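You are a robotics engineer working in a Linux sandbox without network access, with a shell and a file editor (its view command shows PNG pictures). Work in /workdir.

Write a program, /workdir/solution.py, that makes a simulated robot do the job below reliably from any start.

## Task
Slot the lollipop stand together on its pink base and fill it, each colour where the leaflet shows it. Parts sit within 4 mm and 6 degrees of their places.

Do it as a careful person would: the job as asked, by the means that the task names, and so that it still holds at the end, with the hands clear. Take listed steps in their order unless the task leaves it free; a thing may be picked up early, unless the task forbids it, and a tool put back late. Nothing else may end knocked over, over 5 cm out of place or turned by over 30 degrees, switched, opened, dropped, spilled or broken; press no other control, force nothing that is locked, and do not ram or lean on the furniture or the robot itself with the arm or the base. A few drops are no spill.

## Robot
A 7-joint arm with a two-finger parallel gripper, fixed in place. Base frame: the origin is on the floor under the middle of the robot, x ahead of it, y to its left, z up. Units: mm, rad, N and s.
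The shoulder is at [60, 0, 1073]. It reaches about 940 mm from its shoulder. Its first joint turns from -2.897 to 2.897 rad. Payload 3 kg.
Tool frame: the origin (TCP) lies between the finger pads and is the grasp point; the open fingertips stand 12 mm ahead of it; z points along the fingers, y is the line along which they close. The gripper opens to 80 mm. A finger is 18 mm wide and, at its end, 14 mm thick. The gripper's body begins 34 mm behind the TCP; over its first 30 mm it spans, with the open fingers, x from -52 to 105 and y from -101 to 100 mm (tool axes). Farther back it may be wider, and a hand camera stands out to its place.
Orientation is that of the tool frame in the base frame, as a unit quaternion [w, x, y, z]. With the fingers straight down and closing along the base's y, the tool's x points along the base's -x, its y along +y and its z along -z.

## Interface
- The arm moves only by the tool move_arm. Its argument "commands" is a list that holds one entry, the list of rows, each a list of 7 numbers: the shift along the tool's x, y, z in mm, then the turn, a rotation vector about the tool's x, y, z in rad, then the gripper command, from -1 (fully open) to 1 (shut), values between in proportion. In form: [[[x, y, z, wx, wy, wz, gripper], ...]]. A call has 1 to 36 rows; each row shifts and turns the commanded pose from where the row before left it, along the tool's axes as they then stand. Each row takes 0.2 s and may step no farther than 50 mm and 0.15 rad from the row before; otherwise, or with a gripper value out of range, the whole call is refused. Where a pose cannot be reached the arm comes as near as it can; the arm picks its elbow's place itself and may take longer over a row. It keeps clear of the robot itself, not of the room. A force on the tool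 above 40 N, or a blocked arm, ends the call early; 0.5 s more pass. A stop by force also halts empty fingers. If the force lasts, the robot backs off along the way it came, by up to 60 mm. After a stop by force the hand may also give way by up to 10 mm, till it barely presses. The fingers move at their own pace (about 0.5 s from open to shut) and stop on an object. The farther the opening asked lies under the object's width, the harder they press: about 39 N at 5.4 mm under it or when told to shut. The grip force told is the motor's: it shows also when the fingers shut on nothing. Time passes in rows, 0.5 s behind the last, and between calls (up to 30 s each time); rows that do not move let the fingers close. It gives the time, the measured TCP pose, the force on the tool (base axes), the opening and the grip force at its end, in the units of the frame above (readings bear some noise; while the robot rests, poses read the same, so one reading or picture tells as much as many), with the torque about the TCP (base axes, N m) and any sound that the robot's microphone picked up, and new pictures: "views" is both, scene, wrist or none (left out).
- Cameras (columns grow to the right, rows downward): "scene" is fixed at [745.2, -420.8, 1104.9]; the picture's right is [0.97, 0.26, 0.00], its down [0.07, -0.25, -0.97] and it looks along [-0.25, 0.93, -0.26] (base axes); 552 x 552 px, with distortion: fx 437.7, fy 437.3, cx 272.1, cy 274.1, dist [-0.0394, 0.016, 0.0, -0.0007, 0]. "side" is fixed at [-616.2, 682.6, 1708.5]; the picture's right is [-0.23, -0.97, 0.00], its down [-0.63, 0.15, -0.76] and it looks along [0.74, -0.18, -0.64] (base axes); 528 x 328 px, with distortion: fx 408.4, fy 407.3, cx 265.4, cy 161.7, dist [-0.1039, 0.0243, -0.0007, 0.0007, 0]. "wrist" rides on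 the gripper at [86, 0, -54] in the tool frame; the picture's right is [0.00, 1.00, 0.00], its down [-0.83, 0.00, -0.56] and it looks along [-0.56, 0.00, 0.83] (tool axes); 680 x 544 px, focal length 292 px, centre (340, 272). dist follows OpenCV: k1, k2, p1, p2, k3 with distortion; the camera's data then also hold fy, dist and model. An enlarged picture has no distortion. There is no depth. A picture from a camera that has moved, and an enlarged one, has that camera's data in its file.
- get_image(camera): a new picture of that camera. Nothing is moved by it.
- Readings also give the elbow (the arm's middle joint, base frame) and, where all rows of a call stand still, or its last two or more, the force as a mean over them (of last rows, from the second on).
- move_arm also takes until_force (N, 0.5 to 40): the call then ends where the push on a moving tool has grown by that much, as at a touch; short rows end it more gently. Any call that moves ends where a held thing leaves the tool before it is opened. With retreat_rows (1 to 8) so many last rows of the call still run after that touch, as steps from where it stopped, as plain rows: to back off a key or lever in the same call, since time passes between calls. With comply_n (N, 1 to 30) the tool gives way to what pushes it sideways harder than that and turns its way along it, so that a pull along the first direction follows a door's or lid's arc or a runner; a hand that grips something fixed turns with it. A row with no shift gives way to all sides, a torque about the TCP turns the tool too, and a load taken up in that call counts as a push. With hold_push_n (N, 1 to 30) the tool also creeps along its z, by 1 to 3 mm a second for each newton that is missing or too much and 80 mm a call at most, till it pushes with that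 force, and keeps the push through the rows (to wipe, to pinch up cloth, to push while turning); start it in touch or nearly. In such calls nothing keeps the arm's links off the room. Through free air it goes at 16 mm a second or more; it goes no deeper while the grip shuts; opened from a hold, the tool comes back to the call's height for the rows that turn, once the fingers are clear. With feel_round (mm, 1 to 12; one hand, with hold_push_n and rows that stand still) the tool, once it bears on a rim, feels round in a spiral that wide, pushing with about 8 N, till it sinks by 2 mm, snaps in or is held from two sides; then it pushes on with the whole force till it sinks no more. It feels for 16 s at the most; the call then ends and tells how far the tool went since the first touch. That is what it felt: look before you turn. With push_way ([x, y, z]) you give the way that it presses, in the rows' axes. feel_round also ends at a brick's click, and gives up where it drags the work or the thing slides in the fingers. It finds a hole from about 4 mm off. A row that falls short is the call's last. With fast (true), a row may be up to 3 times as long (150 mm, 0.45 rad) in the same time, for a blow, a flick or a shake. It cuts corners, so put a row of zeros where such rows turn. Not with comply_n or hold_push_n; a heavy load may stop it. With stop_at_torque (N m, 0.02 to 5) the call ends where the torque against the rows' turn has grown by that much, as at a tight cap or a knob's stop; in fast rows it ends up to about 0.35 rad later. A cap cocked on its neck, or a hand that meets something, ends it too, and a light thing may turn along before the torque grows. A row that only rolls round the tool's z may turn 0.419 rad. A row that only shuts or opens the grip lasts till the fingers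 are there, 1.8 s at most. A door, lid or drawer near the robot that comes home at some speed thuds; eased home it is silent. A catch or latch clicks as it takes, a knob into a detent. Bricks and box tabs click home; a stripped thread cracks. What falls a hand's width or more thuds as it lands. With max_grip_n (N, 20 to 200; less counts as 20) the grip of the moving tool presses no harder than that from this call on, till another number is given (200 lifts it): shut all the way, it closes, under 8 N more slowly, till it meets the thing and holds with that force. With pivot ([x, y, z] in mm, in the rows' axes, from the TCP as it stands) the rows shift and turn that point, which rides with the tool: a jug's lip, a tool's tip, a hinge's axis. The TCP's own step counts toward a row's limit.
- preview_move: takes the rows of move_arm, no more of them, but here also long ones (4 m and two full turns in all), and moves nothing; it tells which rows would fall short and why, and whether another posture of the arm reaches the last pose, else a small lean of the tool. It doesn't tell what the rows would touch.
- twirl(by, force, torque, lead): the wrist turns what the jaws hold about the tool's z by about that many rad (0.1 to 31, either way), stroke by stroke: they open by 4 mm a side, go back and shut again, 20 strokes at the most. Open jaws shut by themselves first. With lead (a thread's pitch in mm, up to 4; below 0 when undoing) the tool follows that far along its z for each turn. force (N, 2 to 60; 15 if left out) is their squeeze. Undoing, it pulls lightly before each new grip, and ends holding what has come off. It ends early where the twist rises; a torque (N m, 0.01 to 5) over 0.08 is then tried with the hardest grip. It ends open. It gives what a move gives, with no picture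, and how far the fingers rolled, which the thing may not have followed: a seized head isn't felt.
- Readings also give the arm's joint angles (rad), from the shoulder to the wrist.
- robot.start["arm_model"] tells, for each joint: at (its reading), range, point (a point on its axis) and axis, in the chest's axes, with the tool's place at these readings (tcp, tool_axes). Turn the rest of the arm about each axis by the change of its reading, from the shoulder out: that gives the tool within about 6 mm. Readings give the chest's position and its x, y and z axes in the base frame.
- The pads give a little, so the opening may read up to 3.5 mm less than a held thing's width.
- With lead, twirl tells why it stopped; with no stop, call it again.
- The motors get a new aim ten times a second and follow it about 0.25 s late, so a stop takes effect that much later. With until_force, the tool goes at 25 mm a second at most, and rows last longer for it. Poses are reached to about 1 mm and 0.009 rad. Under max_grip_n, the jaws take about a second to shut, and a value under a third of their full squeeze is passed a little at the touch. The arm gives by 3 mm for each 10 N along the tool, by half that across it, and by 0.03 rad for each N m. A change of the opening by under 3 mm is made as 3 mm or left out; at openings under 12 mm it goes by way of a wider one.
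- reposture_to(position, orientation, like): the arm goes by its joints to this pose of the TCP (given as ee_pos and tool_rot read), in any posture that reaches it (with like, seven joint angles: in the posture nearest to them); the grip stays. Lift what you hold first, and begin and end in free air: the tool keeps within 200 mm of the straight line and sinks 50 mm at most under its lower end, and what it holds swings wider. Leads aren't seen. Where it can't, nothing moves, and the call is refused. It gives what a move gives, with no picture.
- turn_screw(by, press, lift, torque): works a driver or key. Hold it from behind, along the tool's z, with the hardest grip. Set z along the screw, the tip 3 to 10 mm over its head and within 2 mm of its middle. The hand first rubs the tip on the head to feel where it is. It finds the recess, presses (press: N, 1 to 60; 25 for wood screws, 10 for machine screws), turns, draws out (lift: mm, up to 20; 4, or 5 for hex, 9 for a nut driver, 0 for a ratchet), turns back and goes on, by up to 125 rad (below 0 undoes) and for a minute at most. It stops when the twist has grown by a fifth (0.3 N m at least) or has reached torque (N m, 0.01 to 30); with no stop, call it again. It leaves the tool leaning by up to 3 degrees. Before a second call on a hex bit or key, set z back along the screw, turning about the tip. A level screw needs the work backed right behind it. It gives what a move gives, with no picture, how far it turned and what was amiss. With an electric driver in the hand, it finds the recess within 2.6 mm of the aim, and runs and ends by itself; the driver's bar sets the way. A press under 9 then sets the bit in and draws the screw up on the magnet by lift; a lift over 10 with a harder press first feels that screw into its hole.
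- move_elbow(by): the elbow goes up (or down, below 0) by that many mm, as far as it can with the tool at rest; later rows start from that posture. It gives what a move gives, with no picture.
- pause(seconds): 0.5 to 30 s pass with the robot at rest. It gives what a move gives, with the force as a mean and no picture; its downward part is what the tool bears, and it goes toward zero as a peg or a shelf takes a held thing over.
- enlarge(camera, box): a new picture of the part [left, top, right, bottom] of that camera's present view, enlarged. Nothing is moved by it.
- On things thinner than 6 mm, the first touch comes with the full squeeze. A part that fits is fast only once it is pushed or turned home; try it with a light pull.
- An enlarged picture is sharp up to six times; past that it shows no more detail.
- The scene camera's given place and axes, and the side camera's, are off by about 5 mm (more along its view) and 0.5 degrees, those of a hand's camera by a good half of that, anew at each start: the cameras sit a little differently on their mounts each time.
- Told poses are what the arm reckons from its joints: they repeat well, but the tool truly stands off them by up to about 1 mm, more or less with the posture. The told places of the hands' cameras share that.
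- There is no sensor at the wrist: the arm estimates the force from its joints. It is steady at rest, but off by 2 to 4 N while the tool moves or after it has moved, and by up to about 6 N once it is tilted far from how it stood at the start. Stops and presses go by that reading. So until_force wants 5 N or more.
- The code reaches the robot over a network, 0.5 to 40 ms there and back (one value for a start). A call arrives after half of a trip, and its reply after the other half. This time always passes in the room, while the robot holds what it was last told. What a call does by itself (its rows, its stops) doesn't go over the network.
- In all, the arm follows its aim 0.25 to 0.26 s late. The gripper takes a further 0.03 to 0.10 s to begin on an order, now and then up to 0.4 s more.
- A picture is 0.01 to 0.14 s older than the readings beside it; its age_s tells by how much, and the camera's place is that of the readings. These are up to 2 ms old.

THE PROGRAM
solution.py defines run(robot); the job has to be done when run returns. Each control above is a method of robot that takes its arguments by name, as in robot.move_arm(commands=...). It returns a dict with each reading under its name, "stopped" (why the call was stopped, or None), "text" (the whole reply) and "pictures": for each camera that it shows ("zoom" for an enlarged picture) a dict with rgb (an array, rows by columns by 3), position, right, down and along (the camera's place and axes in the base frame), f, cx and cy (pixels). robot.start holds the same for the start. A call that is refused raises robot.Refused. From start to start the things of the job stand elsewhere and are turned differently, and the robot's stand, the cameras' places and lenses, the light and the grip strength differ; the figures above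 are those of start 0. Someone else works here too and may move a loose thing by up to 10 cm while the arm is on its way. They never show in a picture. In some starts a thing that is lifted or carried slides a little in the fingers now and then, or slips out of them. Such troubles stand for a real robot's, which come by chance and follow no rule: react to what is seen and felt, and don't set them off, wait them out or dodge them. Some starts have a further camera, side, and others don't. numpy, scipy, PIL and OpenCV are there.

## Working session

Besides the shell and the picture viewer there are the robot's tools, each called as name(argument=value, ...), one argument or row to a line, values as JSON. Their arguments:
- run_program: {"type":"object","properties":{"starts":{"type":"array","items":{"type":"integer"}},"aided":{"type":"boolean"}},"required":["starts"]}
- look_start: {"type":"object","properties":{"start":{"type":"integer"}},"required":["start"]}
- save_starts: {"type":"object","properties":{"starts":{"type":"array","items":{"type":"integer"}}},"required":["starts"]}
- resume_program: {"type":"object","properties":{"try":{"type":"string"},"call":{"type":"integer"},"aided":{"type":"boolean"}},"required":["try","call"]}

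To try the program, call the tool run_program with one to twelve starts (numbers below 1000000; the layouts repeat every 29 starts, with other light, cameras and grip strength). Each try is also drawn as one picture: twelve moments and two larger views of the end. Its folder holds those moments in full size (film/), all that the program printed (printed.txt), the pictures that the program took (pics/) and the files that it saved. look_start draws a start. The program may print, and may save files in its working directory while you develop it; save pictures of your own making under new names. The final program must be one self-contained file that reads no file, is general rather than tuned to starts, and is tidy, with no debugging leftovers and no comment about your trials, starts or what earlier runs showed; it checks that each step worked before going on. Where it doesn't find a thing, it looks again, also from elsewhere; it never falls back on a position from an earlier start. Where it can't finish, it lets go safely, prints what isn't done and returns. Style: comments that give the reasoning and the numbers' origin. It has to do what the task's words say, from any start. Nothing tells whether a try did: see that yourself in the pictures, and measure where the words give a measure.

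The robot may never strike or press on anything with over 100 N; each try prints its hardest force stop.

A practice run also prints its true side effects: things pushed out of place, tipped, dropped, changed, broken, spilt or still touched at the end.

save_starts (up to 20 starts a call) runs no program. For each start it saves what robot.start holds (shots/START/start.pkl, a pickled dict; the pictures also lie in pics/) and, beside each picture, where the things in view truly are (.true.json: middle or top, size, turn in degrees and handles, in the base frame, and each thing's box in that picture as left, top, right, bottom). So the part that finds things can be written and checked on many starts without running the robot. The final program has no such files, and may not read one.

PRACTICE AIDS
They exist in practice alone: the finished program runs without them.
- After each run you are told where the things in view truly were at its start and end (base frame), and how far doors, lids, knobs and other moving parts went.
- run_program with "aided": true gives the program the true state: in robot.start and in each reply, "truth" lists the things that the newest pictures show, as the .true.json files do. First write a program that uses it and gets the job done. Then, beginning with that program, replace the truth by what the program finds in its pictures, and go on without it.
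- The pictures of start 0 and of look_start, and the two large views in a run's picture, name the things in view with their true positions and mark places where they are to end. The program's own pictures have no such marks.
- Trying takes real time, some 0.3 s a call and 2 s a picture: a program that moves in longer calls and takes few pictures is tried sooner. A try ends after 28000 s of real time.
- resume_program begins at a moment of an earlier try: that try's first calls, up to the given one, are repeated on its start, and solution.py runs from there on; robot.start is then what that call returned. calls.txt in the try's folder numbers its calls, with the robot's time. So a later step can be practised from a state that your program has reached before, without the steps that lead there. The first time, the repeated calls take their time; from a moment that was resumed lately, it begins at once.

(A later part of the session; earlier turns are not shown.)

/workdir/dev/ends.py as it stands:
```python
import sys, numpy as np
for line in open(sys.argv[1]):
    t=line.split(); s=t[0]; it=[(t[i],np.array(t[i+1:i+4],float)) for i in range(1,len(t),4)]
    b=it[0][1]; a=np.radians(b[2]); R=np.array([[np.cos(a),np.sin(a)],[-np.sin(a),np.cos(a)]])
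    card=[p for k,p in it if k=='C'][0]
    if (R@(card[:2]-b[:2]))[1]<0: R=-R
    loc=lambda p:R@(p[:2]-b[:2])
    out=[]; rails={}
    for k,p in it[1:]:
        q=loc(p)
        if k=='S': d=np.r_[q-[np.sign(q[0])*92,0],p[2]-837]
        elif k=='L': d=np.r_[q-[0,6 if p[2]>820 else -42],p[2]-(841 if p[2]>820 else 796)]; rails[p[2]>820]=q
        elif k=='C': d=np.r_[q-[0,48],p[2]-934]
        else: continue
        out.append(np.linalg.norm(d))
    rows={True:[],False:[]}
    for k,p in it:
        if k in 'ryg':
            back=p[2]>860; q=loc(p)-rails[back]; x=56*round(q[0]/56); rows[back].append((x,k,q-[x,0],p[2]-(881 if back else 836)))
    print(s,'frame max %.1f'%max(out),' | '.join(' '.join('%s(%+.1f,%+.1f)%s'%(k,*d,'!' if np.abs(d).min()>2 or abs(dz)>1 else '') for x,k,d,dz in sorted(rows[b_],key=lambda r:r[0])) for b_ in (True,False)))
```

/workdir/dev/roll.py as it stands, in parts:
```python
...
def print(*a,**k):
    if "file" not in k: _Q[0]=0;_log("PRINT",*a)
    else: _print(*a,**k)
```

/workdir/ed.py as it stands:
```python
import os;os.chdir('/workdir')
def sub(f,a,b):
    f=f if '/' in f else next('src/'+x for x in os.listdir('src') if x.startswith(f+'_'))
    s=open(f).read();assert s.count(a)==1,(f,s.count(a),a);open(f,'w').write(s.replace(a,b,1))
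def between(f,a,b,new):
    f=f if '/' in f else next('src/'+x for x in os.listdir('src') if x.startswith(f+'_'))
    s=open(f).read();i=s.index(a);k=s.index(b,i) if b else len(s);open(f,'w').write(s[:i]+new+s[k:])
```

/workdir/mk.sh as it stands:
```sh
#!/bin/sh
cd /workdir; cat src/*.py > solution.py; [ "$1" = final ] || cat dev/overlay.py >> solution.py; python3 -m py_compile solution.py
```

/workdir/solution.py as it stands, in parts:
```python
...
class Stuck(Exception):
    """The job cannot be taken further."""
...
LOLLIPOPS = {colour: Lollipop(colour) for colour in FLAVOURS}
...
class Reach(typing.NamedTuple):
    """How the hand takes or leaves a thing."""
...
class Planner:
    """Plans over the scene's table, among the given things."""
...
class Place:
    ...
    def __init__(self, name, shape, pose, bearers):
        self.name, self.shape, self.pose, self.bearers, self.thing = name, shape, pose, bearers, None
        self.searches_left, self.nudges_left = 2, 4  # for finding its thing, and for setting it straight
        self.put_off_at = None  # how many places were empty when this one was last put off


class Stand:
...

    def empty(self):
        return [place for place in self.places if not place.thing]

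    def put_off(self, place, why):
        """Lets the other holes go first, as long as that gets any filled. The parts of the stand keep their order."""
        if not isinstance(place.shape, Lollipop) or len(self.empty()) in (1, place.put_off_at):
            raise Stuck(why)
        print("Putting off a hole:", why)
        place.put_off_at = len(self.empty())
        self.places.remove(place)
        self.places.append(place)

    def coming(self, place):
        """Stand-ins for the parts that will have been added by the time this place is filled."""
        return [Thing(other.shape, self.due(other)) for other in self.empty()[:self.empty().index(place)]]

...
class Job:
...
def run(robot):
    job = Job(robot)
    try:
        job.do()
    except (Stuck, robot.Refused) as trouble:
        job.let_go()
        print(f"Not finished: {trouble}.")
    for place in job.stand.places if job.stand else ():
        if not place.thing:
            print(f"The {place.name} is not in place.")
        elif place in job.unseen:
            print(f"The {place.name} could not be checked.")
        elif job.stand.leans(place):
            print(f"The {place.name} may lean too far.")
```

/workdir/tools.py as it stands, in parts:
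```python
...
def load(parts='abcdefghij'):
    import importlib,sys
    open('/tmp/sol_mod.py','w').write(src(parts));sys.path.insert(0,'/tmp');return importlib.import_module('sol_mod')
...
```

```bash
cd /workdir && cp solution.py dev/final_v3.py && cat > ends/049.txt <<E
2021 B 548 440 -51 S 491 512 837 S 607 369 837 L 554 445 841 L 517 414 796 C 586 471 934 r 485 459 836 y 519 416 836 g 521 491 881 g 555 372 836 r 556 447 881 y 591 404 881
2025 B 485 342 -47 S 423 411 837 S 548 275 837 L 491 347 841 L 455 315 796 C 522 375 934 r 494 349 881 y 457 316 836 g 495 276 836 g 455 391 881 r 419 357 836 y 531 308 881
2026 B 454 433 -46 S 390 500 837 S 518 367 837 L 459 438 841 L 424 404 796 C 488 467 934 r 462 440 881 y 500 400 881 g 423 480 881 g 465 367 836 r 388 446 836 y 427 406 836
2027 B 443 523 -147 S 366 474 837 S 520 574 837 L 466 490 796 L 439 530 841 C 417 564 934 r 437 532 881 y 487 558 881 g 511 523 836 g 392 502 881 r 418 462 836 y 464 492 836
2028 B 528 554 -128 S 584 628 837 S 472 482 837 L 523 559 841 L 561 530 796 C 490 585 934 r 525 489 836 y 559 531 836 g 486 518 881 g 593 577 836 r 520 561 881 y 555 606 881
2029 B 524 568 -137 S 457 505 837 S 590 632 837 L 519 574 841 L 552 539 796 C 491 604 934 r 518 576 881 y 551 542 836 g 591 580 836 g 476 537 881 r 511 503 836 y 557 614 881
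3001 B 482 357 -41 S 413 417 837 S 552 297 837 L 456 326 796 L 487 362 841 C 514 394 934 r 415 364 836 y 457 329 836 g 447 401 881 g 501 292 836 r 489 365 881 y 531 328 881
3002 B 552 402 -47 S 489 470 837 S 615 336 837 L 557 407 841 L 522 374 796 C 587 435 934 r 559 410 881 y 597 369 881 g 563 335 836 g 521 450 881 r 485 417 836 y 524 377 836
3003 B 436 566 44 S 369 503 837 S 502 630 837 L 431 571 841 L 465 536 796 C 402 601 934 r 430 574 881 y 470 612 881 g 390 536 881 g 502 576 836 r 423 500 836 y 467 534 836
3004 B 485 461 -43 S 418 524 837 S 553 399 837 L 490 466 841 L 457 431 796 C 518 497 934 r 492 468 881 y 459 434 836 g 501 395 836 g 450 507 881 r 417 471 836 y 532 431 881
3005 B 561 358 90 S 561 451 837 S 562 267 837 L 568 358 841 L 520 359 796 C 610 359 934 r 571 359 881 y 523 359 836 g 571 414 881 g 523 303 836 r 523 415 836 y 565 303 881
3006 B 434 452 -47 S 372 520 837 S 497 385 837 L 439 458 841 L 404 425 796 C 470 485 934 r 441 460 881 y 479 420 881 g 403 502 881 g 444 386 836 r 369 468 836 y 406 426 836
E
python3 dev/ends.py ends/049.txt; OMP_NUM_THREADS=1 python3 dev/tilts.py 049
cat >> solution.py <<'E'


_fitting, _lay = Planner.fitting, Job.lay_elsewhere
_job = []
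_init = Job.__init__
def _i(self, robot):
    _init(self, robot); _job.append(self)
Job.__init__ = _i
def _barred(thing):
    st = _job[0].stand
    return st and thing.shape is LOLLIPOPS["green"] and any(p.thing and p.shape is thing.shape for p in st.places)
Planner.fitting = lambda self, thing, goal: Reach() if _barred(thing) else _fitting(self, thing, goal)
Job.lay_elsewhere = lambda self, thing, place: False if _barred(thing) else _lay(self, thing, place)
E
```

```text
2021 frame max 1.8 g(-0.5,+3.3) r(-0.3,+2.8) y(-0.9,+3.0) | r(+0.9,+3.5) y(-0.3,+2.8) g(+0.6,+3.1)
2025 frame max 1.9 g(-0.7,+3.7) r(+0.6,+3.6) y(-0.2,+2.7) | r(+0.7,+2.3) y(+0.6,+2.1) g(-0.2,+2.7)
2026 frame max 1.1 g(+0.8,+3.3) r(+0.6,+3.5) y(-0.2,+3.1) | r(+0.8,+3.3) y(+0.6,+3.5) g(-0.9,+3.8)
2027 frame max 2.2 g(+1.3,+2.1) r(-0.6,+2.8) y(-0.5,-2.7) | r(+0.5,+2.7) y(-0.6,+2.8) g(-0.3,+3.2)
2028 frame max 1.9 g(+0.9,+3.9) r(-0.3,+3.6) y(+0.7,+3.7) | r(+1.5,+3.1) y(-0.4,+2.2) g(+0.7,+3.7)
2029 frame max 1.9 g(-0.7,+2.3) r(+0.6,+2.1) y(-0.9,+3.3) | r(+1.5,+1.6) y(+1.3,+2.9) g(+0.5,+3.4)
3001 frame max 1.7 g(+0.2,+3.2) r(-0.5,+3.6) y(-0.5,+3.2) | r(+0.1,+1.8) y(-1.2,+2.9) g(+0.3,+3.9)
3002 frame max 1.3 g(-0.0,+3.0) r(-0.8,+3.5) y(-0.9,+3.3) | r(-0.7,+2.3) y(-0.8,+3.5) g(+0.5,+3.4)
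3003 frame max 1.2 g(+2.2,+3.3)! r(+1.4,+2.9) y(+0.5,+2.4) | r(+0.8,+3.3) y(+0.0,-2.8) g(-1.6,+3.1)
3004 frame max 1.1 g(-1.2,+2.7) r(+0.1,+2.8) y(-1.4,+3.0) | r(-0.5,+2.0) y(-0.6,+3.6) g(+0.7,+3.7)
3005 frame max 1.4 g(+0.0,+3.0) r(-1.0,+3.0) y(-1.0,-3.0) | r(+0.0,+3.0) y(-0.0,+3.0) g(+0.0,+3.0)
3006 frame max 2.0 g(-0.7,+3.7) r(-0.1,+2.8) y(-0.9,+3.3) | r(+0.7,+3.7) y(+0.6,+2.1) g(-0.2,+2.7)
2021  yb(-0.7,+6.3) gb(-1.7,+5.8) rb(-0.0,+6.3) gf(+1.9,+7.2) rf(+1.8,+6.8) yf(+0.7,+6.1)
2025  yb(-0.1,+6.4) rb(+1.3,+7.1) gb(+0.0,+6.0) gf(+0.6,+6.8) yf(+1.0,+6.4) rf(+0.3,+5.4)
2026  yb(+0.0,+6.8) gb(+1.9,+5.9) rb(+2.3,+6.8) gf(-1.3,+6.6) rf(+1.2,+6.5) yf(+1.3,+5.5)
2027  yb(-0.3,-5.5) rb(-1.6,+6.2) gb(+1.1,+5.8) gf(-0.6,+5.6) yf(-0.2,+6.2) rf(+0.1,+5.7)
2028  yb(+0.7,+6.3) rb(-1.2,+5.4) gb(+1.1,+6.5) gf(+2.1,+6.0) yf(-1.3,+4.2) rf(+1.2,+5.9)
2029  yb(-0.8,+5.5) rb(+1.1,+5.8) gb(-0.4,+5.3) gf(+0.9,+6.1) yf(+1.8,+6.4) rf(+1.8,+6.3)
3001  yb(-0.3,+6.3) rb(+0.8,+6.9) gb(+0.0,+6.5) gf(+0.0,+6.8) yf(-2.2,+7.0) rf(-0.6,+5.4)
3002  yb(-0.5,+5.6) rb(-0.6,+6.1) gb(-0.7,+5.9) gf(+1.7,+6.6) yf(-0.2,+6.2) rf(-0.0,+5.5)
3003  yb(-0.5,+5.8) rb(+1.4,+6.0) gb(+2.3,+5.9) gf(-1.7,+5.7) yf(+0.2,-5.6) rf(+1.0,+5.4)
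3004  yb(-2.0,+6.0) rb(+0.1,+6.5) gb(-0.2,+6.0) gf(+0.6,+6.4) yf(-0.1,+6.5) rf(-0.1,+5.4)
3005  gb(-0.1,+6.0) rb(-1.1,+5.7) yb(-0.5,-5.7) rf(-1.0,+6.4) yf(-0.2,+6.5) gf(+0.4,+4.8)
3006  gb(-1.6,+6.3) rb(-0.5,+6.8) yb(-1.6,+6.8) rf(+0.2,+7.3) yf(+0.7,+6.1) gf(-0.6,+6.6)
```

run_program(
  starts=[3005],
  aided=true,
)

```text
start 3005: the program ran to its end; ended at 539 s after 382 calls; force stops 0; side effects: none; picture: runs/050_start3005/film.png
truly, at the start (base frame, mm): stand base middle [561.0, 358.0, 752.0], turned 90.0 degrees; stepped side middle [579.0, 664.0, 833.0], turned -89.0 degrees; stepped side middle [625.0, 586.0, 833.0], turned 91.0 degrees; drilled rail middle [424.0, 629.0, 751.0], turned 86.0 degrees; drilled rail middle [423.0, 389.0, 751.0], turned -87.0 degrees; header card middle [536.0, 623.0, 792.0], turned -89.0 degrees; red lollipop middle [724.0, -67.0, 748.0], turned 140.0 degrees; yellow lollipop middle [748.0, 201.0, 748.0], turned 30.0 degrees; green lollipop middle [430.0, 2.0, 748.0], turned 5.0 degrees; green lollipop middle [396.0, 224.0, 748.0], turned -33.0 degrees; red lollipop middle [468.0, 97.0, 748.0], turned -177.0 degrees; yellow lollipop middle [492.0, 209.0, 748.0], turned -64.0 degrees; drilled block middle [560.0, 100.0, 754.0], turned -90.0 degrees
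truly, at the end (base frame, mm): stand base middle [561.0, 358.0, 752.0], turned 90.0 degrees; stepped side middle [561.0, 450.0, 837.0], turned 0.0 degrees; stepped side middle [562.0, 266.0, 837.0], turned 0.0 degrees; drilled rail middle [568.0, 359.0, 841.0], turned 90.0 degrees; drilled rail middle [520.0, 358.0, 796.0], turned -90.0 degrees; header card middle [610.0, 359.0, 934.0], turned -89.0 degrees; red lollipop middle [571.0, 360.0, 881.0], turned 81.0 degrees; yellow lollipop middle [523.0, 358.0, 836.0], turned 79.0 degrees; green lollipop middle [571.0, 414.0, 881.0], turned 83.0 degrees; green lollipop middle [396.0, 224.0, 748.0], turned -33.0 degrees; red lollipop middle [523.0, 414.0, 836.0], turned 75.0 degrees; yellow lollipop middle [565.0, 299.0, 881.0], turned 113.0 degrees; drilled block middle [560.0, 100.0, 754.0], turned -90.0 degrees; panel holder middle [580.0, 624.0, 753.0], turned -89.0 degrees
Not finished: the green lollipop cannot be reached.
The yellow lollipop in the back rail may lean too far.
The green lollipop in the front rail is not in place.
```

```bash
cd /workdir && python3 - <<'E'
from ed import *
sub('h', '''        self.put_off_at = None  # how many places were empty when this one was last put off
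''', '''        self.put_off_at = None  # how many places were empty when this one was last put off
        self.given_up = False
''')
between('h', '    def empty(self):', '    def coming(self, place):', '''    def empty(self):
        """The places that are still to be filled."""
        return [place for place in self.places if not place.thing and not place.given_up]

    def put_off(self, place, why):
        """Lets the other holes go first, and gives this one up once that fills none. A panel or rail cannot wait."""
        if not isinstance(place.shape, Lollipop):
            raise Stuck(why)
        left = len(self.empty())
        place.given_up, place.put_off_at = left in (1, place.put_off_at), left
        print("Not finished:" if place.given_up else "Left for later:", why)
        self.places.remove(place)
        self.places.append(place)

''')
sub('i', '''        print(f"Not finished: {trouble}.")
''', '''        print("Not finished:", trouble)
''')
E
./mk.sh final && python3 dev/lint.py && cp solution.py dev/final_v4.py
cat >> solution.py <<'E'


_fitting, _lay = Planner.fitting, Job.lay_elsewhere
_job = []
_init = Job.__init__
def _i(self, robot):
    _init(self, robot); _job.append(self)
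Job.__init__ = _i
def _barred(thing):
    st = _job[0].stand
    return st and thing.shape is LOLLIPOPS["red"] and any(p.thing and p.shape is thing.shape for p in st.places)
Planner.fitting = lambda self, thing, goal: Reach() if _barred(thing) else _fitting(self, thing, goal)
Job.lay_elsewhere = lambda self, thing, place: False if _barred(thing) else _lay(self, thing, place)
E
```

```text
unused {'rim'}
unknown attr set()
long [] lines 2078
```

run_program(
  starts=[3005],
  aided=true,
)

```text
start 3005: the program ran to its end; ended at 586 s after 412 calls; force stops 0; side effects: none; picture: runs/051_start3005/film.png
truly, at the start (base frame, mm): stand base middle [561.0, 358.0, 752.0], turned 90.0 degrees; stepped side middle [579.0, 664.0, 833.0], turned -89.0 degrees; stepped side middle [625.0, 586.0, 833.0], turned 91.0 degrees; drilled rail middle [424.0, 629.0, 751.0], turned 86.0 degrees; drilled rail middle [423.0, 389.0, 751.0], turned -87.0 degrees; header card middle [536.0, 623.0, 792.0], turned -89.0 degrees; red lollipop middle [724.0, -67.0, 748.0], turned 140.0 degrees; yellow lollipop middle [748.0, 201.0, 748.0], turned 30.0 degrees; green lollipop middle [430.0, 2.0, 748.0], turned 5.0 degrees; green lollipop middle [396.0, 224.0, 748.0], turned -33.0 degrees; red lollipop middle [468.0, 97.0, 748.0], turned -177.0 degrees; yellow lollipop middle [492.0, 209.0, 748.0], turned -64.0 degrees; drilled block middle [560.0, 100.0, 754.0], turned -90.0 degrees
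truly, at the end (base frame, mm): stand base middle [561.0, 358.0, 752.0], turned 90.0 degrees; stepped side middle [561.0, 450.0, 837.0], turned 1.0 degrees; stepped side middle [562.0, 266.0, 837.0], turned 1.0 degrees; drilled rail middle [568.0, 358.0, 841.0], turned 90.0 degrees; drilled rail middle [520.0, 358.0, 796.0], turned -90.0 degrees; header card middle [610.0, 359.0, 934.0], turned -90.0 degrees; red lollipop middle [571.0, 359.0, 881.0], turned 81.0 degrees; yellow lollipop middle [523.0, 358.0, 836.0], turned 78.0 degrees; green lollipop middle [565.0, 415.0, 881.0], turned 98.0 degrees; green lollipop middle [523.0, 303.0, 836.0], turned 145.0 degrees; red lollipop middle [468.0, 97.0, 748.0], turned -177.0 degrees; yellow lollipop middle [566.0, 303.0, 881.0], turned 114.0 degrees; drilled block middle [560.0, 100.0, 754.0], turned -90.0 degrees
Left for later: the red lollipop cannot be reached
Not finished: the red lollipop cannot be reached
The red lollipop in the front rail is not in place.
```

```bash
cd /workdir && ./mk.sh final && md5sum solution.py dev/final_v4.py && grep -c "_barred" solution.py; python3 -c "print([(s,s%29) for s in range(4002,4031)])"
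```

```text
aeee04c56ae00110facb9800c7a31d93  solution.py
aeee04c56ae00110facb9800c7a31d93  dev/final_v4.py
0
[(4002, 0), (4003, 1), (4004, 2), (4005, 3), (4006, 4), (4007, 5), (4008, 6), (4009, 7), (4010, 8), (4011, 9), (4012, 10), (4013, 11), (4014, 12), (4015, 13), (4016, 14), (4017, 15), (4018, 16), (4019, 17), (4020, 18), (4021, 19), (4022, 20), (4023, 21), (4024, 22), (4025, 23), (4026, 24), (4027, 25), (4028, 26), (4029, 27), (4030, 28)]
```

run_program(
  starts=[4002,4003,4004,4005,4006,4007,4008,4009,4010,4011],
)

```text
start 4002: the program ran to its end; ended at 788 s after 551 calls; force stops 0; side effects: none; picture: runs/052_start4002/film.png
truly, at the start (base frame, mm): stand base middle [501.0, 665.0, 752.0], turned -142.0 degrees; stepped side middle [229.0, 790.0, 833.0], turned -31.0 degrees; stepped side middle [320.0, 787.0, 833.0], turned 149.0 degrees; drilled rail middle [182.0, 617.0, 751.0], turned -21.0 degrees; drilled rail middle [372.0, 390.0, 751.0], turned 115.0 degrees; header card middle [240.0, 732.0, 792.0], turned -31.0 degrees; red lollipop middle [503.0, 303.0, 748.0], turned -5.0 degrees; yellow lollipop middle [704.0, 412.0, 748.0], turned -129.0 degrees; green lollipop middle [438.0, 458.0, 748.0], turned -178.0 degrees; green lollipop middle [580.0, 201.0, 748.0], turned -98.0 degrees; red lollipop middle [597.0, 572.0, 748.0], turned 46.0 degrees; yellow lollipop middle [527.0, 427.0, 748.0], turned 100.0 degrees; drilled block middle [608.0, 325.0, 754.0], turned -45.0 degrees; panel holder middle [263.0, 770.0, 753.0], turned -31.0 degrees
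truly, at the end (base frame, mm): stand base middle [501.0, 665.0, 752.0], turned -142.0 degrees; stepped side middle [429.0, 608.0, 837.0], turned 129.0 degrees; stepped side middle [573.0, 723.0, 837.0], turned 129.0 degrees; drilled rail middle [527.0, 633.0, 796.0], turned -141.0 degrees; drilled rail middle [497.0, 671.0, 841.0], turned 39.0 degrees; header card middle [471.0, 703.0, 934.0], turned 39.0 degrees; red lollipop middle [496.0, 674.0, 881.0], turned -173.0 degrees; yellow lollipop middle [538.0, 708.0, 881.0], turned 175.0 degrees; green lollipop middle [451.0, 638.0, 881.0], turned 179.0 degrees; green lollipop middle [570.0, 671.0, 836.0], turned -177.0 degrees; red lollipop middle [482.0, 601.0, 836.0], turned 167.0 degrees; yellow lollipop middle [525.0, 635.0, 836.0], turned -159.0 degrees; drilled block middle [608.0, 325.0, 754.0], turned -45.0 degrees; leaflet middle [874.0, 514.0, 873.0], turned -51.0 degrees
Trying again: the rail is not where it was
Trying again: the green lollipop is not where it was

start 4003: the program ran to its end; ended at 733 s after 512 calls; force stops 0; side effects: none; picture: runs/052_start4003/film.png
truly, at the start (base frame, mm): stand base middle [283.0, 536.0, 752.0], turned -48.0 degrees; stepped side middle [91.0, 779.0, 833.0], turned -11.0 degrees; stepped side middle [178.0, 808.0, 833.0], turned 169.0 degrees; drilled rail middle [-17.0, 590.0, 751.0], turned 132.0 degrees; drilled rail middle [272.0, 247.0, 751.0], turned -58.0 degrees; header card middle [122.0, 729.0, 792.0], turned -11.0 degrees; red lollipop middle [612.0, 358.0, 748.0], turned 59.0 degrees; yellow lollipop middle [76.0, 490.0, 748.0], turned 35.0 degrees; green lollipop middle [497.0, 340.0, 748.0], turned -172.0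 degrees; green lollipop middle [212.0, 436.0, 748.0], turned -132.0 degrees; red lollipop middle [505.0, 452.0, 748.0], turned 58.0 degrees; yellow lollipop middle [445.0, 149.0, 748.0], turned -84.0 degrees; drilled block middle [396.0, 325.0, 754.0], turned -45.0 degrees; leaflet middle [622.0, 606.0, 873.0], turned -48.0 degrees
truly, at the end (base frame, mm): stand base middle [283.0, 536.0, 752.0], turned -48.0 degrees; stepped side middle [222.0, 605.0, 837.0], turned 42.0 degrees; stepped side middle [346.0, 469.0, 837.0], turned 42.0 degrees; drilled rail middle [253.0, 509.0, 796.0], turned 132.0 degrees; drilled rail middle [289.0, 541.0, 841.0], turned 132.0 degrees; header card middle [319.0, 570.0, 934.0], turned -48.0 degrees; red lollipop middle [291.0, 543.0, 881.0], turned 135.0 degrees; yellow lollipop middle [328.0, 503.0, 881.0], turned -116.0 degrees; green lollipop middle [293.0, 469.0, 836.0], turned -162.0 degrees; green lollipop middle [254.0, 584.0, 881.0], turned 120.0 degrees; red lollipop middle [218.0, 553.0, 836.0], turned 61.0 degrees; yellow lollipop middle [256.0, 511.0, 836.0], turned 108.0 degrees; drilled block middle [396.0, 325.0, 754.0], turned -45.0 degrees; leaflet middle [622.0, 606.0, 873.0], turned -48.0 degrees

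start 4004: the program ran to its end; ended at 724 s after 521 calls; force stops 0; side effects: none; picture: runs/052_start4004/film.png
truly, at the start (base frame, mm): stand base middle [400.0, 499.0, 752.0], turned -46.0 degrees; stepped side middle [210.0, 765.0, 833.0], turned -28.0 degrees; stepped side middle [301.0, 767.0, 833.0], turned 152.0 degrees; drilled rail middle [124.0, 619.0, 751.0], turned -21.0 degrees; drilled rail middle [291.0, 383.0, 751.0], turned -43.0 degrees; header card middle [225.0, 707.0, 792.0], turned -28.0 degrees; red lollipop middle [585.0, 464.0, 748.0], turned 95.0 degrees; yellow lollipop middle [616.0, 117.0, 749.0], turned 8.0 degrees; green lollipop middle [691.0, 333.0, 748.0], turned -141.0 degrees; green lollipop middle [389.0, 246.0, 748.0], turned 93.0 degrees; red lollipop middle [624.0, 412.0, 748.0], turned -76.0 degrees; yellow lollipop middle [511.0, 185.0, 748.0], turned -15.0 degrees; panel holder middle [245.0, 746.0, 753.0], turned -28.0 degrees
truly, at the end (base frame, mm): stand base middle [400.0, 499.0, 752.0], turned -46.0 degrees; stepped side middle [336.0, 566.0, 837.0], turned 44.0 degrees; stepped side middle [464.0, 434.0, 837.0], turned 44.0 degrees; drilled rail middle [405.0, 505.0, 841.0], turned -46.0 degrees; drilled rail middle [370.0, 471.0, 796.0], turned -46.0 degrees; header card middle [435.0, 533.0, 934.0], turned -46.0 degrees; red lollipop middle [406.0, 508.0, 881.0], turned 142.0 degrees; yellow lollipop middle [372.0, 474.0, 836.0], turned -82.0 degrees; green lollipop middle [411.0, 433.0, 836.0], turned 179.0 degrees; green lollipop middle [368.0, 547.0, 881.0], turned 164.0 degrees; red lollipop middle [333.0, 514.0, 836.0], turned 152.0 degrees; yellow lollipop middle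 [446.0, 467.0, 881.0], turned 174.0 degrees; drilled block middle [573.0, 290.0, 754.0], turned -45.0 degrees; leaflet middle [767.0, 500.0, 873.0], turned -46.0 degrees
Trying again: the yellow lollipop is not where it was

start 4005: the program ran to its end; ended at 821 s after 590 calls; force stops 0; side effects: none; picture: runs/052_start4005/film.png
truly, at the start (base frame, mm): stand base middle [578.0, 456.0, 752.0], turned -44.0 degrees; stepped side middle [333.0, 643.0, 833.0], turned -13.0 degrees; stepped side middle [421.0, 668.0, 833.0], turned 167.0 degrees; drilled rail middle [221.0, 539.0, 751.0], turned 130.0 degrees; drilled rail middle [502.0, 335.0, 751.0], turned -41.0 degrees; header card middle [362.0, 591.0, 792.0], turned -13.0 degrees; red lollipop middle [671.0, 142.0, 748.0], turned 43.0 degrees; yellow lollipop middle [485.0, 247.0, 749.0], turned 17.0 degrees; green lollipop middle [867.0, 148.0, 748.0], turned 134.0 degrees; green lollipop middle [847.0, 233.0, 748.0], turned 173.0 degrees; red lollipop middle [588.0, 157.0, 748.0], turned 41.0 degrees; yellow lollipop middle [729.0, 370.0, 748.0], turned -74.0 degrees
truly, at the end (base frame, mm): stand base middle [578.0, 456.0, 752.0], turned -44.0 degrees; stepped side middle [512.0, 520.0, 837.0], turned 46.0 degrees; stepped side middle [645.0, 393.0, 837.0], turned 46.0 degrees; drilled rail middle [583.0, 461.0, 841.0], turned 136.0 degrees; drilled rail middle [550.0, 427.0, 796.0], turned -44.0 degrees; header card middle [612.0, 491.0, 934.0], turned 136.0 degrees; red lollipop middle [585.0, 464.0, 881.0], turned 93.0 degrees; yellow lollipop middle [626.0, 425.0, 881.0], turned -82.0 degrees; green lollipop middle [592.0, 391.0, 836.0], turned 178.0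 degrees; green lollipop middle [545.0, 502.0, 881.0], turned 131.0 degrees; red lollipop middle [512.0, 468.0, 836.0], turned 90.0 degrees; yellow lollipop middle [552.0, 429.0, 836.0], turned 110.0 degrees; drilled block middle [714.0, 219.0, 754.0], turned -45.0 degrees
Trying again: the yellow lollipop is not where it was

start 4006: the program ran to its end; ended at 895 s after 605 calls; force stops 0; side effects: none; picture: runs/052_start4006/film.png
truly, at the start (base frame, mm): stand base middle [399.0, 555.0, 752.0], turned -47.0 degrees; stepped side middle [172.0, 763.0, 833.0], turned -45.0 degrees; stepped side middle [260.0, 738.0, 833.0], turned 135.0 degrees; drilled rail middle [41.0, 733.0, 751.0], turned 145.0 degrees; drilled rail middle [193.0, 548.0, 751.0], turned 148.0 degrees; header card middle [169.0, 703.0, 792.0], turned -45.0 degrees; red lollipop middle [604.0, 455.0, 748.0], turned -160.0 degrees; yellow lollipop middle [612.0, 325.0, 793.0], turned -19.0 degrees; green lollipop middle [267.0, 405.0, 749.0], turned -38.0 degrees; green lollipop middle [615.0, 208.0, 748.0], turned 110.0 degrees; red lollipop middle [593.0, 204.0, 749.0], turned 34.0 degrees; yellow lollipop middle [335.0, 345.0, 748.0], turned -100.0 degrees; panel holder middle [200.0, 735.0, 753.0], turned -45.0 degrees
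truly, at the end (base frame, mm): stand base middle [399.0, 555.0, 752.0], turned -47.0 degrees; stepped side middle [337.0, 622.0, 837.0], turned 43.0 degrees; stepped side middle [462.0, 488.0, 837.0], turned 43.0 degrees; drilled rail middle [404.0, 560.0, 841.0], turned 133.0 degrees; drilled rail middle [368.0, 526.0, 796.0], turned 133.0 degrees; header card middle [434.0, 588.0, 934.0], turned -47.0 degrees; red lollipop middle [406.0, 562.0, 881.0], turned 128.0 degrees; yellow lollipop middle [445.0, 520.0, 881.0], turned -5.0 degrees; green lollipop middle [408.0, 488.0, 836.0], turned 59.0 degrees; green lollipop middle [369.0, 602.0, 881.0], turned 165.0 degrees; red lollipop middle [333.0, 569.0, 836.0], turned 136.0 degrees; yellow lollipop middle [370.0, 529.0, 836.0], turned 155.0 degrees; drilled block middle [544.0, 341.0, 754.0], turned -36.0 degrees; leaflet middle [762.0, 527.0, 873.0], turned -46.0 degrees
Trying again: the red lollipop had to be pushed into the open
Trying again: the green lollipop is not where it was
Trying again: the green lollipop is not where it was
Trying again: the red lollipop is not where it was

start 4007: the program ran to its end; ended at 889 s after 593 calls; force stops 0; side effects: none; picture: runs/052_start4007/film.png
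truly, at the start (base frame, mm): stand base middle [553.0, 372.0, 752.0], turned -49.0 degrees; stepped side middle [314.0, 567.0, 833.0], turned -29.0 degrees; stepped side middle [406.0, 566.0, 833.0], turned 151.0 degrees; drilled rail middle [191.0, 486.0, 751.0], turned -60.0 degrees; drilled rail middle [458.0, 268.0, 751.0], turned -48.0 degrees; header card middle [328.0, 509.0, 792.0], turned -29.0 degrees; red lollipop middle [728.0, 258.0, 748.0], turned 53.0 degrees; yellow lollipop middle [782.0, 267.0, 748.0], turned 84.0 degrees; green lollipop middle [323.0, 323.0, 748.0], turned -130.0 degrees; green lollipop middle [561.0, 117.0, 748.0], turned 15.0 degrees; red lollipop middle [912.0, 51.0, 748.0], turned 161.0 degrees; yellow lollipop middle [728.0, -21.0, 748.0], turned 0.0 degrees
truly, at the end (base frame, mm): stand base middle [553.0, 372.0, 752.0], turned -49.0 degrees; stepped side middle [494.0, 442.0, 837.0], turned 41.0 degrees; stepped side middle [614.0, 302.0, 837.0], turned 41.0 degrees; drilled rail middle [559.0, 376.0, 841.0], turned -49.0 degrees; drilled rail middle [523.0, 345.0, 796.0], turned 131.0 degrees; header card middle [591.0, 403.0, 934.0], turned 131.0 degrees; red lollipop middle [562.0, 378.0, 881.0], turned 116.0 degrees; yellow lollipop middle [525.0, 347.0, 836.0], turned 84.0 degrees; green lollipop middle [561.0, 305.0, 836.0], turned 171.0 degrees; green lollipop middle [525.0, 420.0, 881.0], turned 129.0 degrees; red lollipop middle [488.0, 389.0, 836.0], turned 103.0 degrees; yellow lollipop middle [598.0, 335.0, 881.0], turned 169.0 degrees; leaflet middle [864.0, 393.0, 873.0], turned -42.0 degrees; drilled block middle [714.0, 149.0, 754.0], turned -45.0 degrees
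Trying again: the red lollipop is not where it was

start 4008: the program ran to its end; ended at 715 s after 494 calls; force stops 0; side effects: none; picture: runs/052_start4008/film.png
truly, at the start (base frame, mm): stand base middle [524.0, 496.0, 752.0], turned -38.0 degrees; stepped side middle [297.0, 711.0, 833.0], turned -20.0 degrees; stepped side middle [387.0, 724.0, 833.0], turned 160.0 degrees; drilled rail middle [194.0, 584.0, 751.0], turned 143.0 degrees; drilled rail middle [396.0, 430.0, 751.0], turned -49.0 degrees; header card middle [319.0, 655.0, 792.0], turned -20.0 degrees; red lollipop middle [680.0, 360.0, 748.0], turned -162.0 degrees; yellow lollipop middle [419.0, 290.0, 748.0], turned -61.0 degrees; green lollipop middle [575.0, 152.0, 748.0], turned -144.0 degrees; green lollipop middle [692.0, 69.0, 748.0], turned 128.0 degrees; red lollipop middle [538.0, 261.0, 748.0], turned -77.0 degrees; yellow lollipop middle [762.0, 422.0, 748.0], turned -123.0 degrees; drilled block middle [679.0, 255.0, 754.0], turned -45.0 degrees
truly, at the end (base frame, mm): stand base middle [524.0, 497.0, 752.0], turned -38.0 degrees; stepped side middle [452.0, 554.0, 837.0], turned 52.0 degrees; stepped side middle [597.0, 440.0, 837.0], turned 52.0 degrees; drilled rail middle [528.0, 502.0, 841.0], turned -38.0 degrees; drilled rail middle [499.0, 464.0, 796.0], turned 142.0 degrees; header card middle [554.0, 535.0, 934.0], turned 142.0 degrees; red lollipop middle [457.0, 501.0, 836.0], turned 122.0 degrees; yellow lollipop middle [502.0, 467.0, 836.0], turned 97.0 degrees; green lollipop middle [487.0, 538.0, 881.0], turned 95.0 degrees; green lollipop middle [544.0, 433.0, 836.0], turned -153.0 degrees; red lollipop middle [526.0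, 499.0, 881.0], turned 118.0 degrees; yellow lollipop middle [569.0, 465.0, 881.0], turned -174.0 degrees; leaflet middle [838.0, 536.0, 873.0], turned -46.0 degrees; drilled block middle [679.0, 255.0, 754.0], turned -45.0 degrees

start 4009: the program ran to its end; ended at 895 s after 605 calls; force stops 0; side effects: none; picture: runs/052_start4009/film.png
truly, at the start (base frame, mm): stand base middle [558.0, 361.0, 752.0], turned -45.0 degrees; stepped side middle [377.0, 610.0, 833.0], turned -70.0 degrees; stepped side middle [446.0, 550.0, 833.0], turned 110.0 degrees; drilled rail middle [283.0, 435.0, 751.0], turned -54.0 degrees; drilled rail middle [441.0, 213.0, 751.0], turned 138.0 degrees; header card middle [350.0, 557.0, 792.0], turned -70.0 degrees; red lollipop middle [824.0, 206.0, 748.0], turned 140.0 degrees; yellow lollipop middle [668.0, 456.0, 748.0], turned -73.0 degrees; green lollipop middle [898.0, 138.0, 748.0], turned 100.0 degrees; green lollipop middle [450.0, 290.0, 748.0], turned -147.0 degrees; red lollipop middle [821.0, 21.0, 748.0], turned 124.0 degrees; yellow lollipop middle [560.0, 124.0, 748.0], turned 144.0 degrees
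truly, at the end (base frame, mm): stand base middle [559.0, 361.0, 752.0], turned -45.0 degrees; stepped side middle [494.0, 426.0, 837.0], turned 45.0 degrees; stepped side middle [624.0, 296.0, 837.0], turned 45.0 degrees; drilled rail middle [564.0, 366.0, 841.0], turned -45.0 degrees; drilled rail middle [530.0, 332.0, 796.0], turned -45.0 degrees; header card middle [593.0, 395.0, 934.0], turned 135.0 degrees; red lollipop middle [566.0, 368.0, 881.0], turned 138.0 degrees; yellow lollipop middle [606.0, 328.0, 881.0], turned 108.0 degrees; green lollipop middle [526.0, 408.0, 881.0], turned 91.0 degrees; green lollipop middle [571.0, 295.0, 836.0], turned 141.0 degrees; red lollipop middle [491.0, 374.0, 836.0], turned 103.0 degrees; yellow lollipop middle [531.0, 335.0, 836.0], turned 89.0 degrees; drilled block middle [714.0, 149.0, 754.0], turned -45.0 degrees; leaflet middle [946.0, 351.0, 873.0], turned -42.0 degrees

start 4010: the program ran to its end; ended at 705 s after 511 calls; force stops 0; side effects: none; picture: runs/052_start4010/film.png
truly, at the start (base frame, mm): stand base middle [433.0, 566.0, 752.0], turned 36.0 degrees; stepped side middle [163.0, 697.0, 833.0], turned -42.0 degrees; stepped side middle [252.0, 677.0, 833.0], turned 138.0 degrees; drilled rail middle [57.0, 590.0, 751.0], turned 141.0 degrees; drilled rail middle [310.0, 314.0, 751.0], turned -41.0 degrees; header card middle [163.0, 638.0, 792.0], turned -42.0 degrees; red lollipop middle [592.0, 334.0, 748.0], turned 62.0 degrees; yellow lollipop middle [570.0, 97.0, 748.0], turned 131.0 degrees; green lollipop middle [480.0, 170.0, 749.0], turned -17.0 degrees; green lollipop middle [502.0, 430.0, 748.0], turned 140.0 degrees; red lollipop middle [413.0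, 185.0, 748.0], turned 120.0 degrees; yellow lollipop middle [523.0, 108.0, 748.0], turned 176.0 degrees; panel holder middle [192.0, 671.0, 753.0], turned -42.0 degrees
truly, at the end (base frame, mm): stand base middle [433.0, 566.0, 752.0], turned 36.0 degrees; stepped side middle [358.0, 513.0, 837.0], turned 126.0 degrees; stepped side middle [507.0, 621.0, 837.0], turned 126.0 degrees; drilled rail middle [429.0, 572.0, 841.0], turned 36.0 degrees; drilled rail middle [457.0, 534.0, 796.0], turned -144.0 degrees; header card middle [405.0, 606.0, 934.0], turned -144.0 degrees; red lollipop middle [426.0, 575.0, 881.0], turned -157.0 degrees; yellow lollipop middle [459.0, 532.0, 836.0], turned -135.0 degrees; green lollipop middle [383.0, 543.0, 881.0], turned -156.0 degrees; green lollipop middle [501.0, 569.0, 836.0], turned -141.0 degrees; red lollipop middle [410.0, 504.0, 836.0], turned -172.0 degrees; yellow lollipop middle [472.0, 607.0, 881.0], turned 176.0 degrees; leaflet middle [796.0, 564.0, 873.0], turned -46.0 degrees; drilled block middle [537.0, 255.0, 754.0], turned -45.0 degrees

start 4011: the program ran to its end; ended at 791 s after 555 calls; force stops 0; side effects: none; picture: runs/052_start4011/film.png
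truly, at the start (base frame, mm): stand base middle [508.0, 601.0, 752.0], turned 52.0 degrees; stepped side middle [215.0, 724.0, 833.0], turned -13.0 degrees; stepped side middle [303.0, 749.0, 833.0], turned 167.0 degrees; drilled rail middle [146.0, 552.0, 751.0], turned 154.0 degrees; drilled rail middle [419.0, 414.0, 751.0], turned -25.0 degrees; header card middle [244.0, 672.0, 792.0], turned -13.0 degrees; red lollipop middle [714.0, 289.0, 748.0], turned -160.0 degrees; yellow lollipop middle [805.0, 173.0, 748.0], turned -124.0 degrees; green lollipop middle [483.0, 236.0, 748.0], turned 40.0 degrees; green lollipop middle [553.0, 428.0, 748.0], turned 28.0 degrees; red lollipop middle [620.0, 354.0, 748.0], turned 68.0 degrees; yellow lollipop middle [604.0, 99.0, 748.0], turned -80.0 degrees; drilled block middle [608.0, 255.0, 754.0], turned -45.0 degrees
truly, at the end (base frame, mm): stand base middle [508.0, 601.0, 752.0], turned 52.0 degrees; stepped side middle [450.0, 529.0, 837.0], turned 142.0 degrees; stepped side middle [564.0, 673.0, 837.0], turned 142.0 degrees; drilled rail middle [540.0, 576.0, 796.0], turned 52.0 degrees; drilled rail middle [502.0, 606.0, 841.0], turned 52.0 degrees; header card middle [470.0, 631.0, 934.0], turned -128.0 degrees; red lollipop middle [503.0, 534.0, 836.0], turned -163.0 degrees; yellow lollipop middle [538.0, 579.0, 836.0], turned -173.0 degrees; green lollipop middle [573.0, 623.0, 836.0], turned -177.0 degrees; green lollipop middle [465.0, 564.0, 881.0], turned -173.0 degrees; red lollipop middle [501.0, 608.0, 881.0], turned -162.0 degrees; yellow lollipop middle [535.0, 652.0, 881.0], turned -161.0 degrees; leaflet middle [861.0, 383.0, 873.0], turned -39.0 degrees
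```

```bash
cd /workdir && cat > ends/052.txt <<E
4002 B 501 665 -142 S 429 608 837 S 573 723 837 L 527 633 796 L 497 671 841 C 471 703 934 r 496 674 881 y 538 708 881 g 451 638 881 g 570 671 836 r 482 601 836 y 525 635 836
4003 B 283 536 -48 S 222 605 837 S 346 469 837 L 253 509 796 L 289 541 841 C 319 570 934 r 291 543 881 y 328 503 881 g 293 469 836 g 254 584 881 r 218 553 836 y 256 511 836
4004 B 400 499 -46 S 336 566 837 S 464 434 837 L 405 505 841 L 370 471 796 C 435 533 934 r 406 508 881 y 372 474 836 g 411 433 836 g 368 547 881 r 333 514 836 y 446 467 881
4005 B 578 456 -44 S 512 520 837 S 645 393 837 L 583 461 841 L 550 427 796 C 612 491 934 r 585 464 881 y 626 425 881 g 592 391 836 g 545 502 881 r 512 468 836 y 552 429 836
4006 B 399 555 -47 S 337 622 837 S 462 488 837 L 404 560 841 L 368 526 796 C 434 588 934 r 406 562 881 y 445 520 881 g 408 488 836 g 369 602 881 r 333 569 836 y 370 529 836
4007 B 553 372 -49 S 494 442 837 S 614 302 837 L 559 376 841 L 523 345 796 C 591 403 934 r 562 378 881 y 525 347 836 g 561 305 836 g 525 420 881 r 488 389 836 y 598 335 881
4008 B 524 497 -38 S 452 554 837 S 597 440 837 L 528 502 841 L 499 464 796 C 554 535 934 r 457 501 836 y 502 467 836 g 487 538 881 g 544 433 836 r 526 499 881 y 569 465 881
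4009 B 559 361 -45 S 494 426 837 S 624 296 837 L 564 366 841 L 530 332 796 C 593 395 934 r 566 368 881 y 606 328 881 g 526 408 881 g 571 295 836 r 491 374 836 y 531 335 836
4010 B 433 566 36 S 358 513 837 S 507 621 837 L 429 572 841 L 457 534 796 C 405 606 934 r 426 575 881 y 459 532 836 g 383 543 881 g 501 569 836 r 410 504 836 y 472 607 881
4011 B 508 601 52 S 450 529 837 S 564 673 837 L 540 576 796 L 502 606 841 C 470 631 934 r 503 534 836 y 538 579 836 g 573 623 836 g 465 564 881 r 501 608 881 y 535 652 881
E
python3 dev/ends.py ends/052.txt; OMP_NUM_THREADS=1 python3 dev/tilts.py 052
python3 - <<'E'
import glob,json
for d in glob.glob('/workdir/shots/*'):
    s=int(d.split('/')[-1])
    if s%29==4:
        for f in glob.glob(d+'/**/*.true.json',recursive=True):
            j=json.load(open(f)); j=j if isinstance(j,list) else j.get('things',j)
            for t in j:
                if 'block' in str(t.get('name','')): print(s,f.split('/')[-1],t)
E
```

```text
4002 frame max 1.4 g(-0.6,+2.3) r(+1.1,+3.0) y(-0.9,+3.9) | r(+0.8,+2.5) y(-0.3,+2.8) g(+1.3,+3.5)
4003 frame max 2.0 g(+0.6,+2.8) r(-0.1,+2.8) y(-1.7,+3.6) | r(-0.1,+3.4) y(+0.5,+3.6) g(+0.5,+3.0)
4004 frame max 2.0 g(+0.1,+2.6) r(-1.5,+2.8) y(-0.2,+3.1) | r(-0.6,+3.3) y(-0.8,+3.5) g(-0.2,+3.1)
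4005 frame max 1.7 g(+0.2,+3.1) r(-0.6,+3.5) y(-0.1,+4.0) | r(+0.2,+3.1) y(+0.0,+2.8) g(-0.8,+3.3)
4006 frame max 1.1 g(+1.4,+3.0) r(-0.1,+2.8) y(+1.2,+2.7) | r(+0.7,+3.7) y(-0.8,+3.5) g(-0.9,+3.3)
4007 frame max 1.8 g(+0.5,+3.2) r(+0.5,+3.6) y(+0.5,+2.5) | r(-0.2,+2.5) y(-0.2,+2.8) g(-0.9,+2.4)
4008 frame max 0.9 g(+1.5,+3.1) r(+0.3,-3.6) y(-0.9,-3.9) | r(+0.1,+3.3) y(+0.5,+4.2) g(-1.5,+3.3)
4009 frame max 1.1 g(-0.6,+2.8) r(+0.0,+2.8) y(+0.6,+2.8) | r(-1.3,+2.1) y(-1.4,+2.8) g(-0.8,+2.8)
4010 frame max 2.1 g(+1.7,+3.6) r(-0.7,+4.2) y(-0.6,+3.0) | r(+0.3,+3.4) y(+0.4,-2.8) g(+0.2,+2.5)
4011 frame max 1.8 g(+0.1,+3.3) r(+1.0,+2.0) y(+0.6,+2.3) | r(+0.1,+3.3) y(+1.1,+3.4) g(+1.4,+2.9)
4002  yb(-0.2,+6.1) rb(+2.2,+6.1) gb(+0.2,+6.0) gf(+1.1,+5.9) yf(-0.6,+6.2) rf(+0.8,+5.7)
4003  gb(+0.7,+6.1) rb(+0.2,+5.6) yb(-1.5,+5.6) rf(+0.3,+7.2) yf(+1.2,+6.2) gf(+0.8,+5.5)
4004  gb(+0.2,+5.9) rb(-2.0,+6.2) yb(-0.9,+6.1) rf(-0.7,+6.7) yf(-0.3,+6.0) gf(-0.1,+4.9)
4005  yb(+0.5,+5.4) rb(-0.9,+5.5) gb(-0.2,+5.6) gf(-2.0,+6.2) yf(-0.3,+6.1) rf(+0.7,+7.4)
4006  gb(+1.2,+5.4) rb(-0.7,+5.6) yb(+1.4,+6.2) rf(+1.0,+5.9) yf(-0.3,+5.6) gf(-1.4,+6.6)
4007  yb(+1.5,+6.2) rb(+0.5,+7.1) gb(-0.3,+5.8) gf(-1.2,+6.5) yf(-0.1,+7.0) rf(-0.3,+6.4)
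4008  yb(-2.0,-5.9) rb(-0.3,-5.4) gb(+1.3,+6.3) gf(-1.5,+6.7) yf(+0.8,+7.1) rf(-0.3,+5.9)
4009  yb(+1.7,+5.8) rb(-0.3,+6.0) gb(-0.9,+6.5) gf(-0.5,+6.2) yf(-2.0,+6.9) rf(-1.5,+5.8)
4010  yb(-1.2,+6.0) rb(-1.7,+6.6) gb(+2.4,+6.1) gf(+0.2,+5.3) yf(+0.1,-4.6) rf(+0.1,+6.1)
4011  yb(+1.2,+5.9) rb(+2.0,+6.2) gb(+0.7,+6.5) gf(+1.7,+6.1) yf(+1.5,+6.1) rf(+0.3,+5.7)
33 000_wrist.true.json {'name': 'drilled block', 'centre': [544.0, 341.0, 754.0], 'size': [180.0, 110.0, 28.0], 'yaw': -36.0, 'tilt': 0, 'foot_top_z': [740.0, 768.0], 'box': [353, 174, 522, 326]}
33 000_side.true.json {'name': 'drilled block', 'centre': [544.0, 341.0, 754.0], 'size': [180.0, 110.0, 28.0], 'yaw': -36.0, 'tilt': 0, 'foot_top_z': [740.0, 768.0], 'box': [269, 138, 306, 163]}
33 000_scene.true.json {'name': 'drilled block', 'centre': [544.0, 341.0, 754.0], 'size': [180.0, 110.0, 28.0], 'yaw': -36.0, 'tilt': 0, 'foot_top_z': [740.0, 768.0], 'box': [278, 210, 354, 259]}
62 000_wrist.true.json {'name': 'drilled block', 'centre': [544.0, 341.0, 754.0], 'size': [180.0, 110.0, 28.0], 'yaw': -36.0, 'tilt': 0, 'foot_top_z': [740.0, 768.0], 'box': [287, 231, 425, 355]}
62 000_side.true.json {'name': 'drilled block', 'centre': [544.0, 341.0, 754.0], 'size': [180.0, 110.0, 28.0], 'yaw': -36.0, 'tilt': 0, 'foot_top_z': [740.0, 768.0], 'box': [287, 188, 355, 236]}
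62 000_scene.true.json {'name': 'drilled block', 'centre': [544.0, 341.0, 754.0], 'size': [180.0, 110.0, 28.0], 'yaw': -36.0, 'tilt': 0, 'foot_top_z': [740.0, 768.0], 'box': [280, 252, 356, 291]}
4 000_wrist.true.json {'name': 'drilled block', 'centre': [544.0, 341.0, 754.0], 'size': [180.0, 110.0, 28.0], 'yaw': -36.0, 'tilt': 0, 'foot_top_z': [740.0, 768.0], 'box': [444, 143, 636, 306]}
4 000_side.true.json {'name': 'drilled block', 'centre': [544.0, 341.0, 754.0], 'size': [180.0, 110.0, 28.0], 'yaw': -36.0, 'tilt': 0, 'foot_top_z': [740.0, 768.0], 'box': [266, 107, 306, 142]}
4 000_scene.true.json {'name': 'drilled block', 'centre': [544.0, 341.0, 754.0], 'size': [180.0, 110.0, 28.0], 'yaw': -36.0, 'tilt': 0, 'foot_top_z': [740.0, 768.0], 'box': [293, 317, 401, 374]}
```

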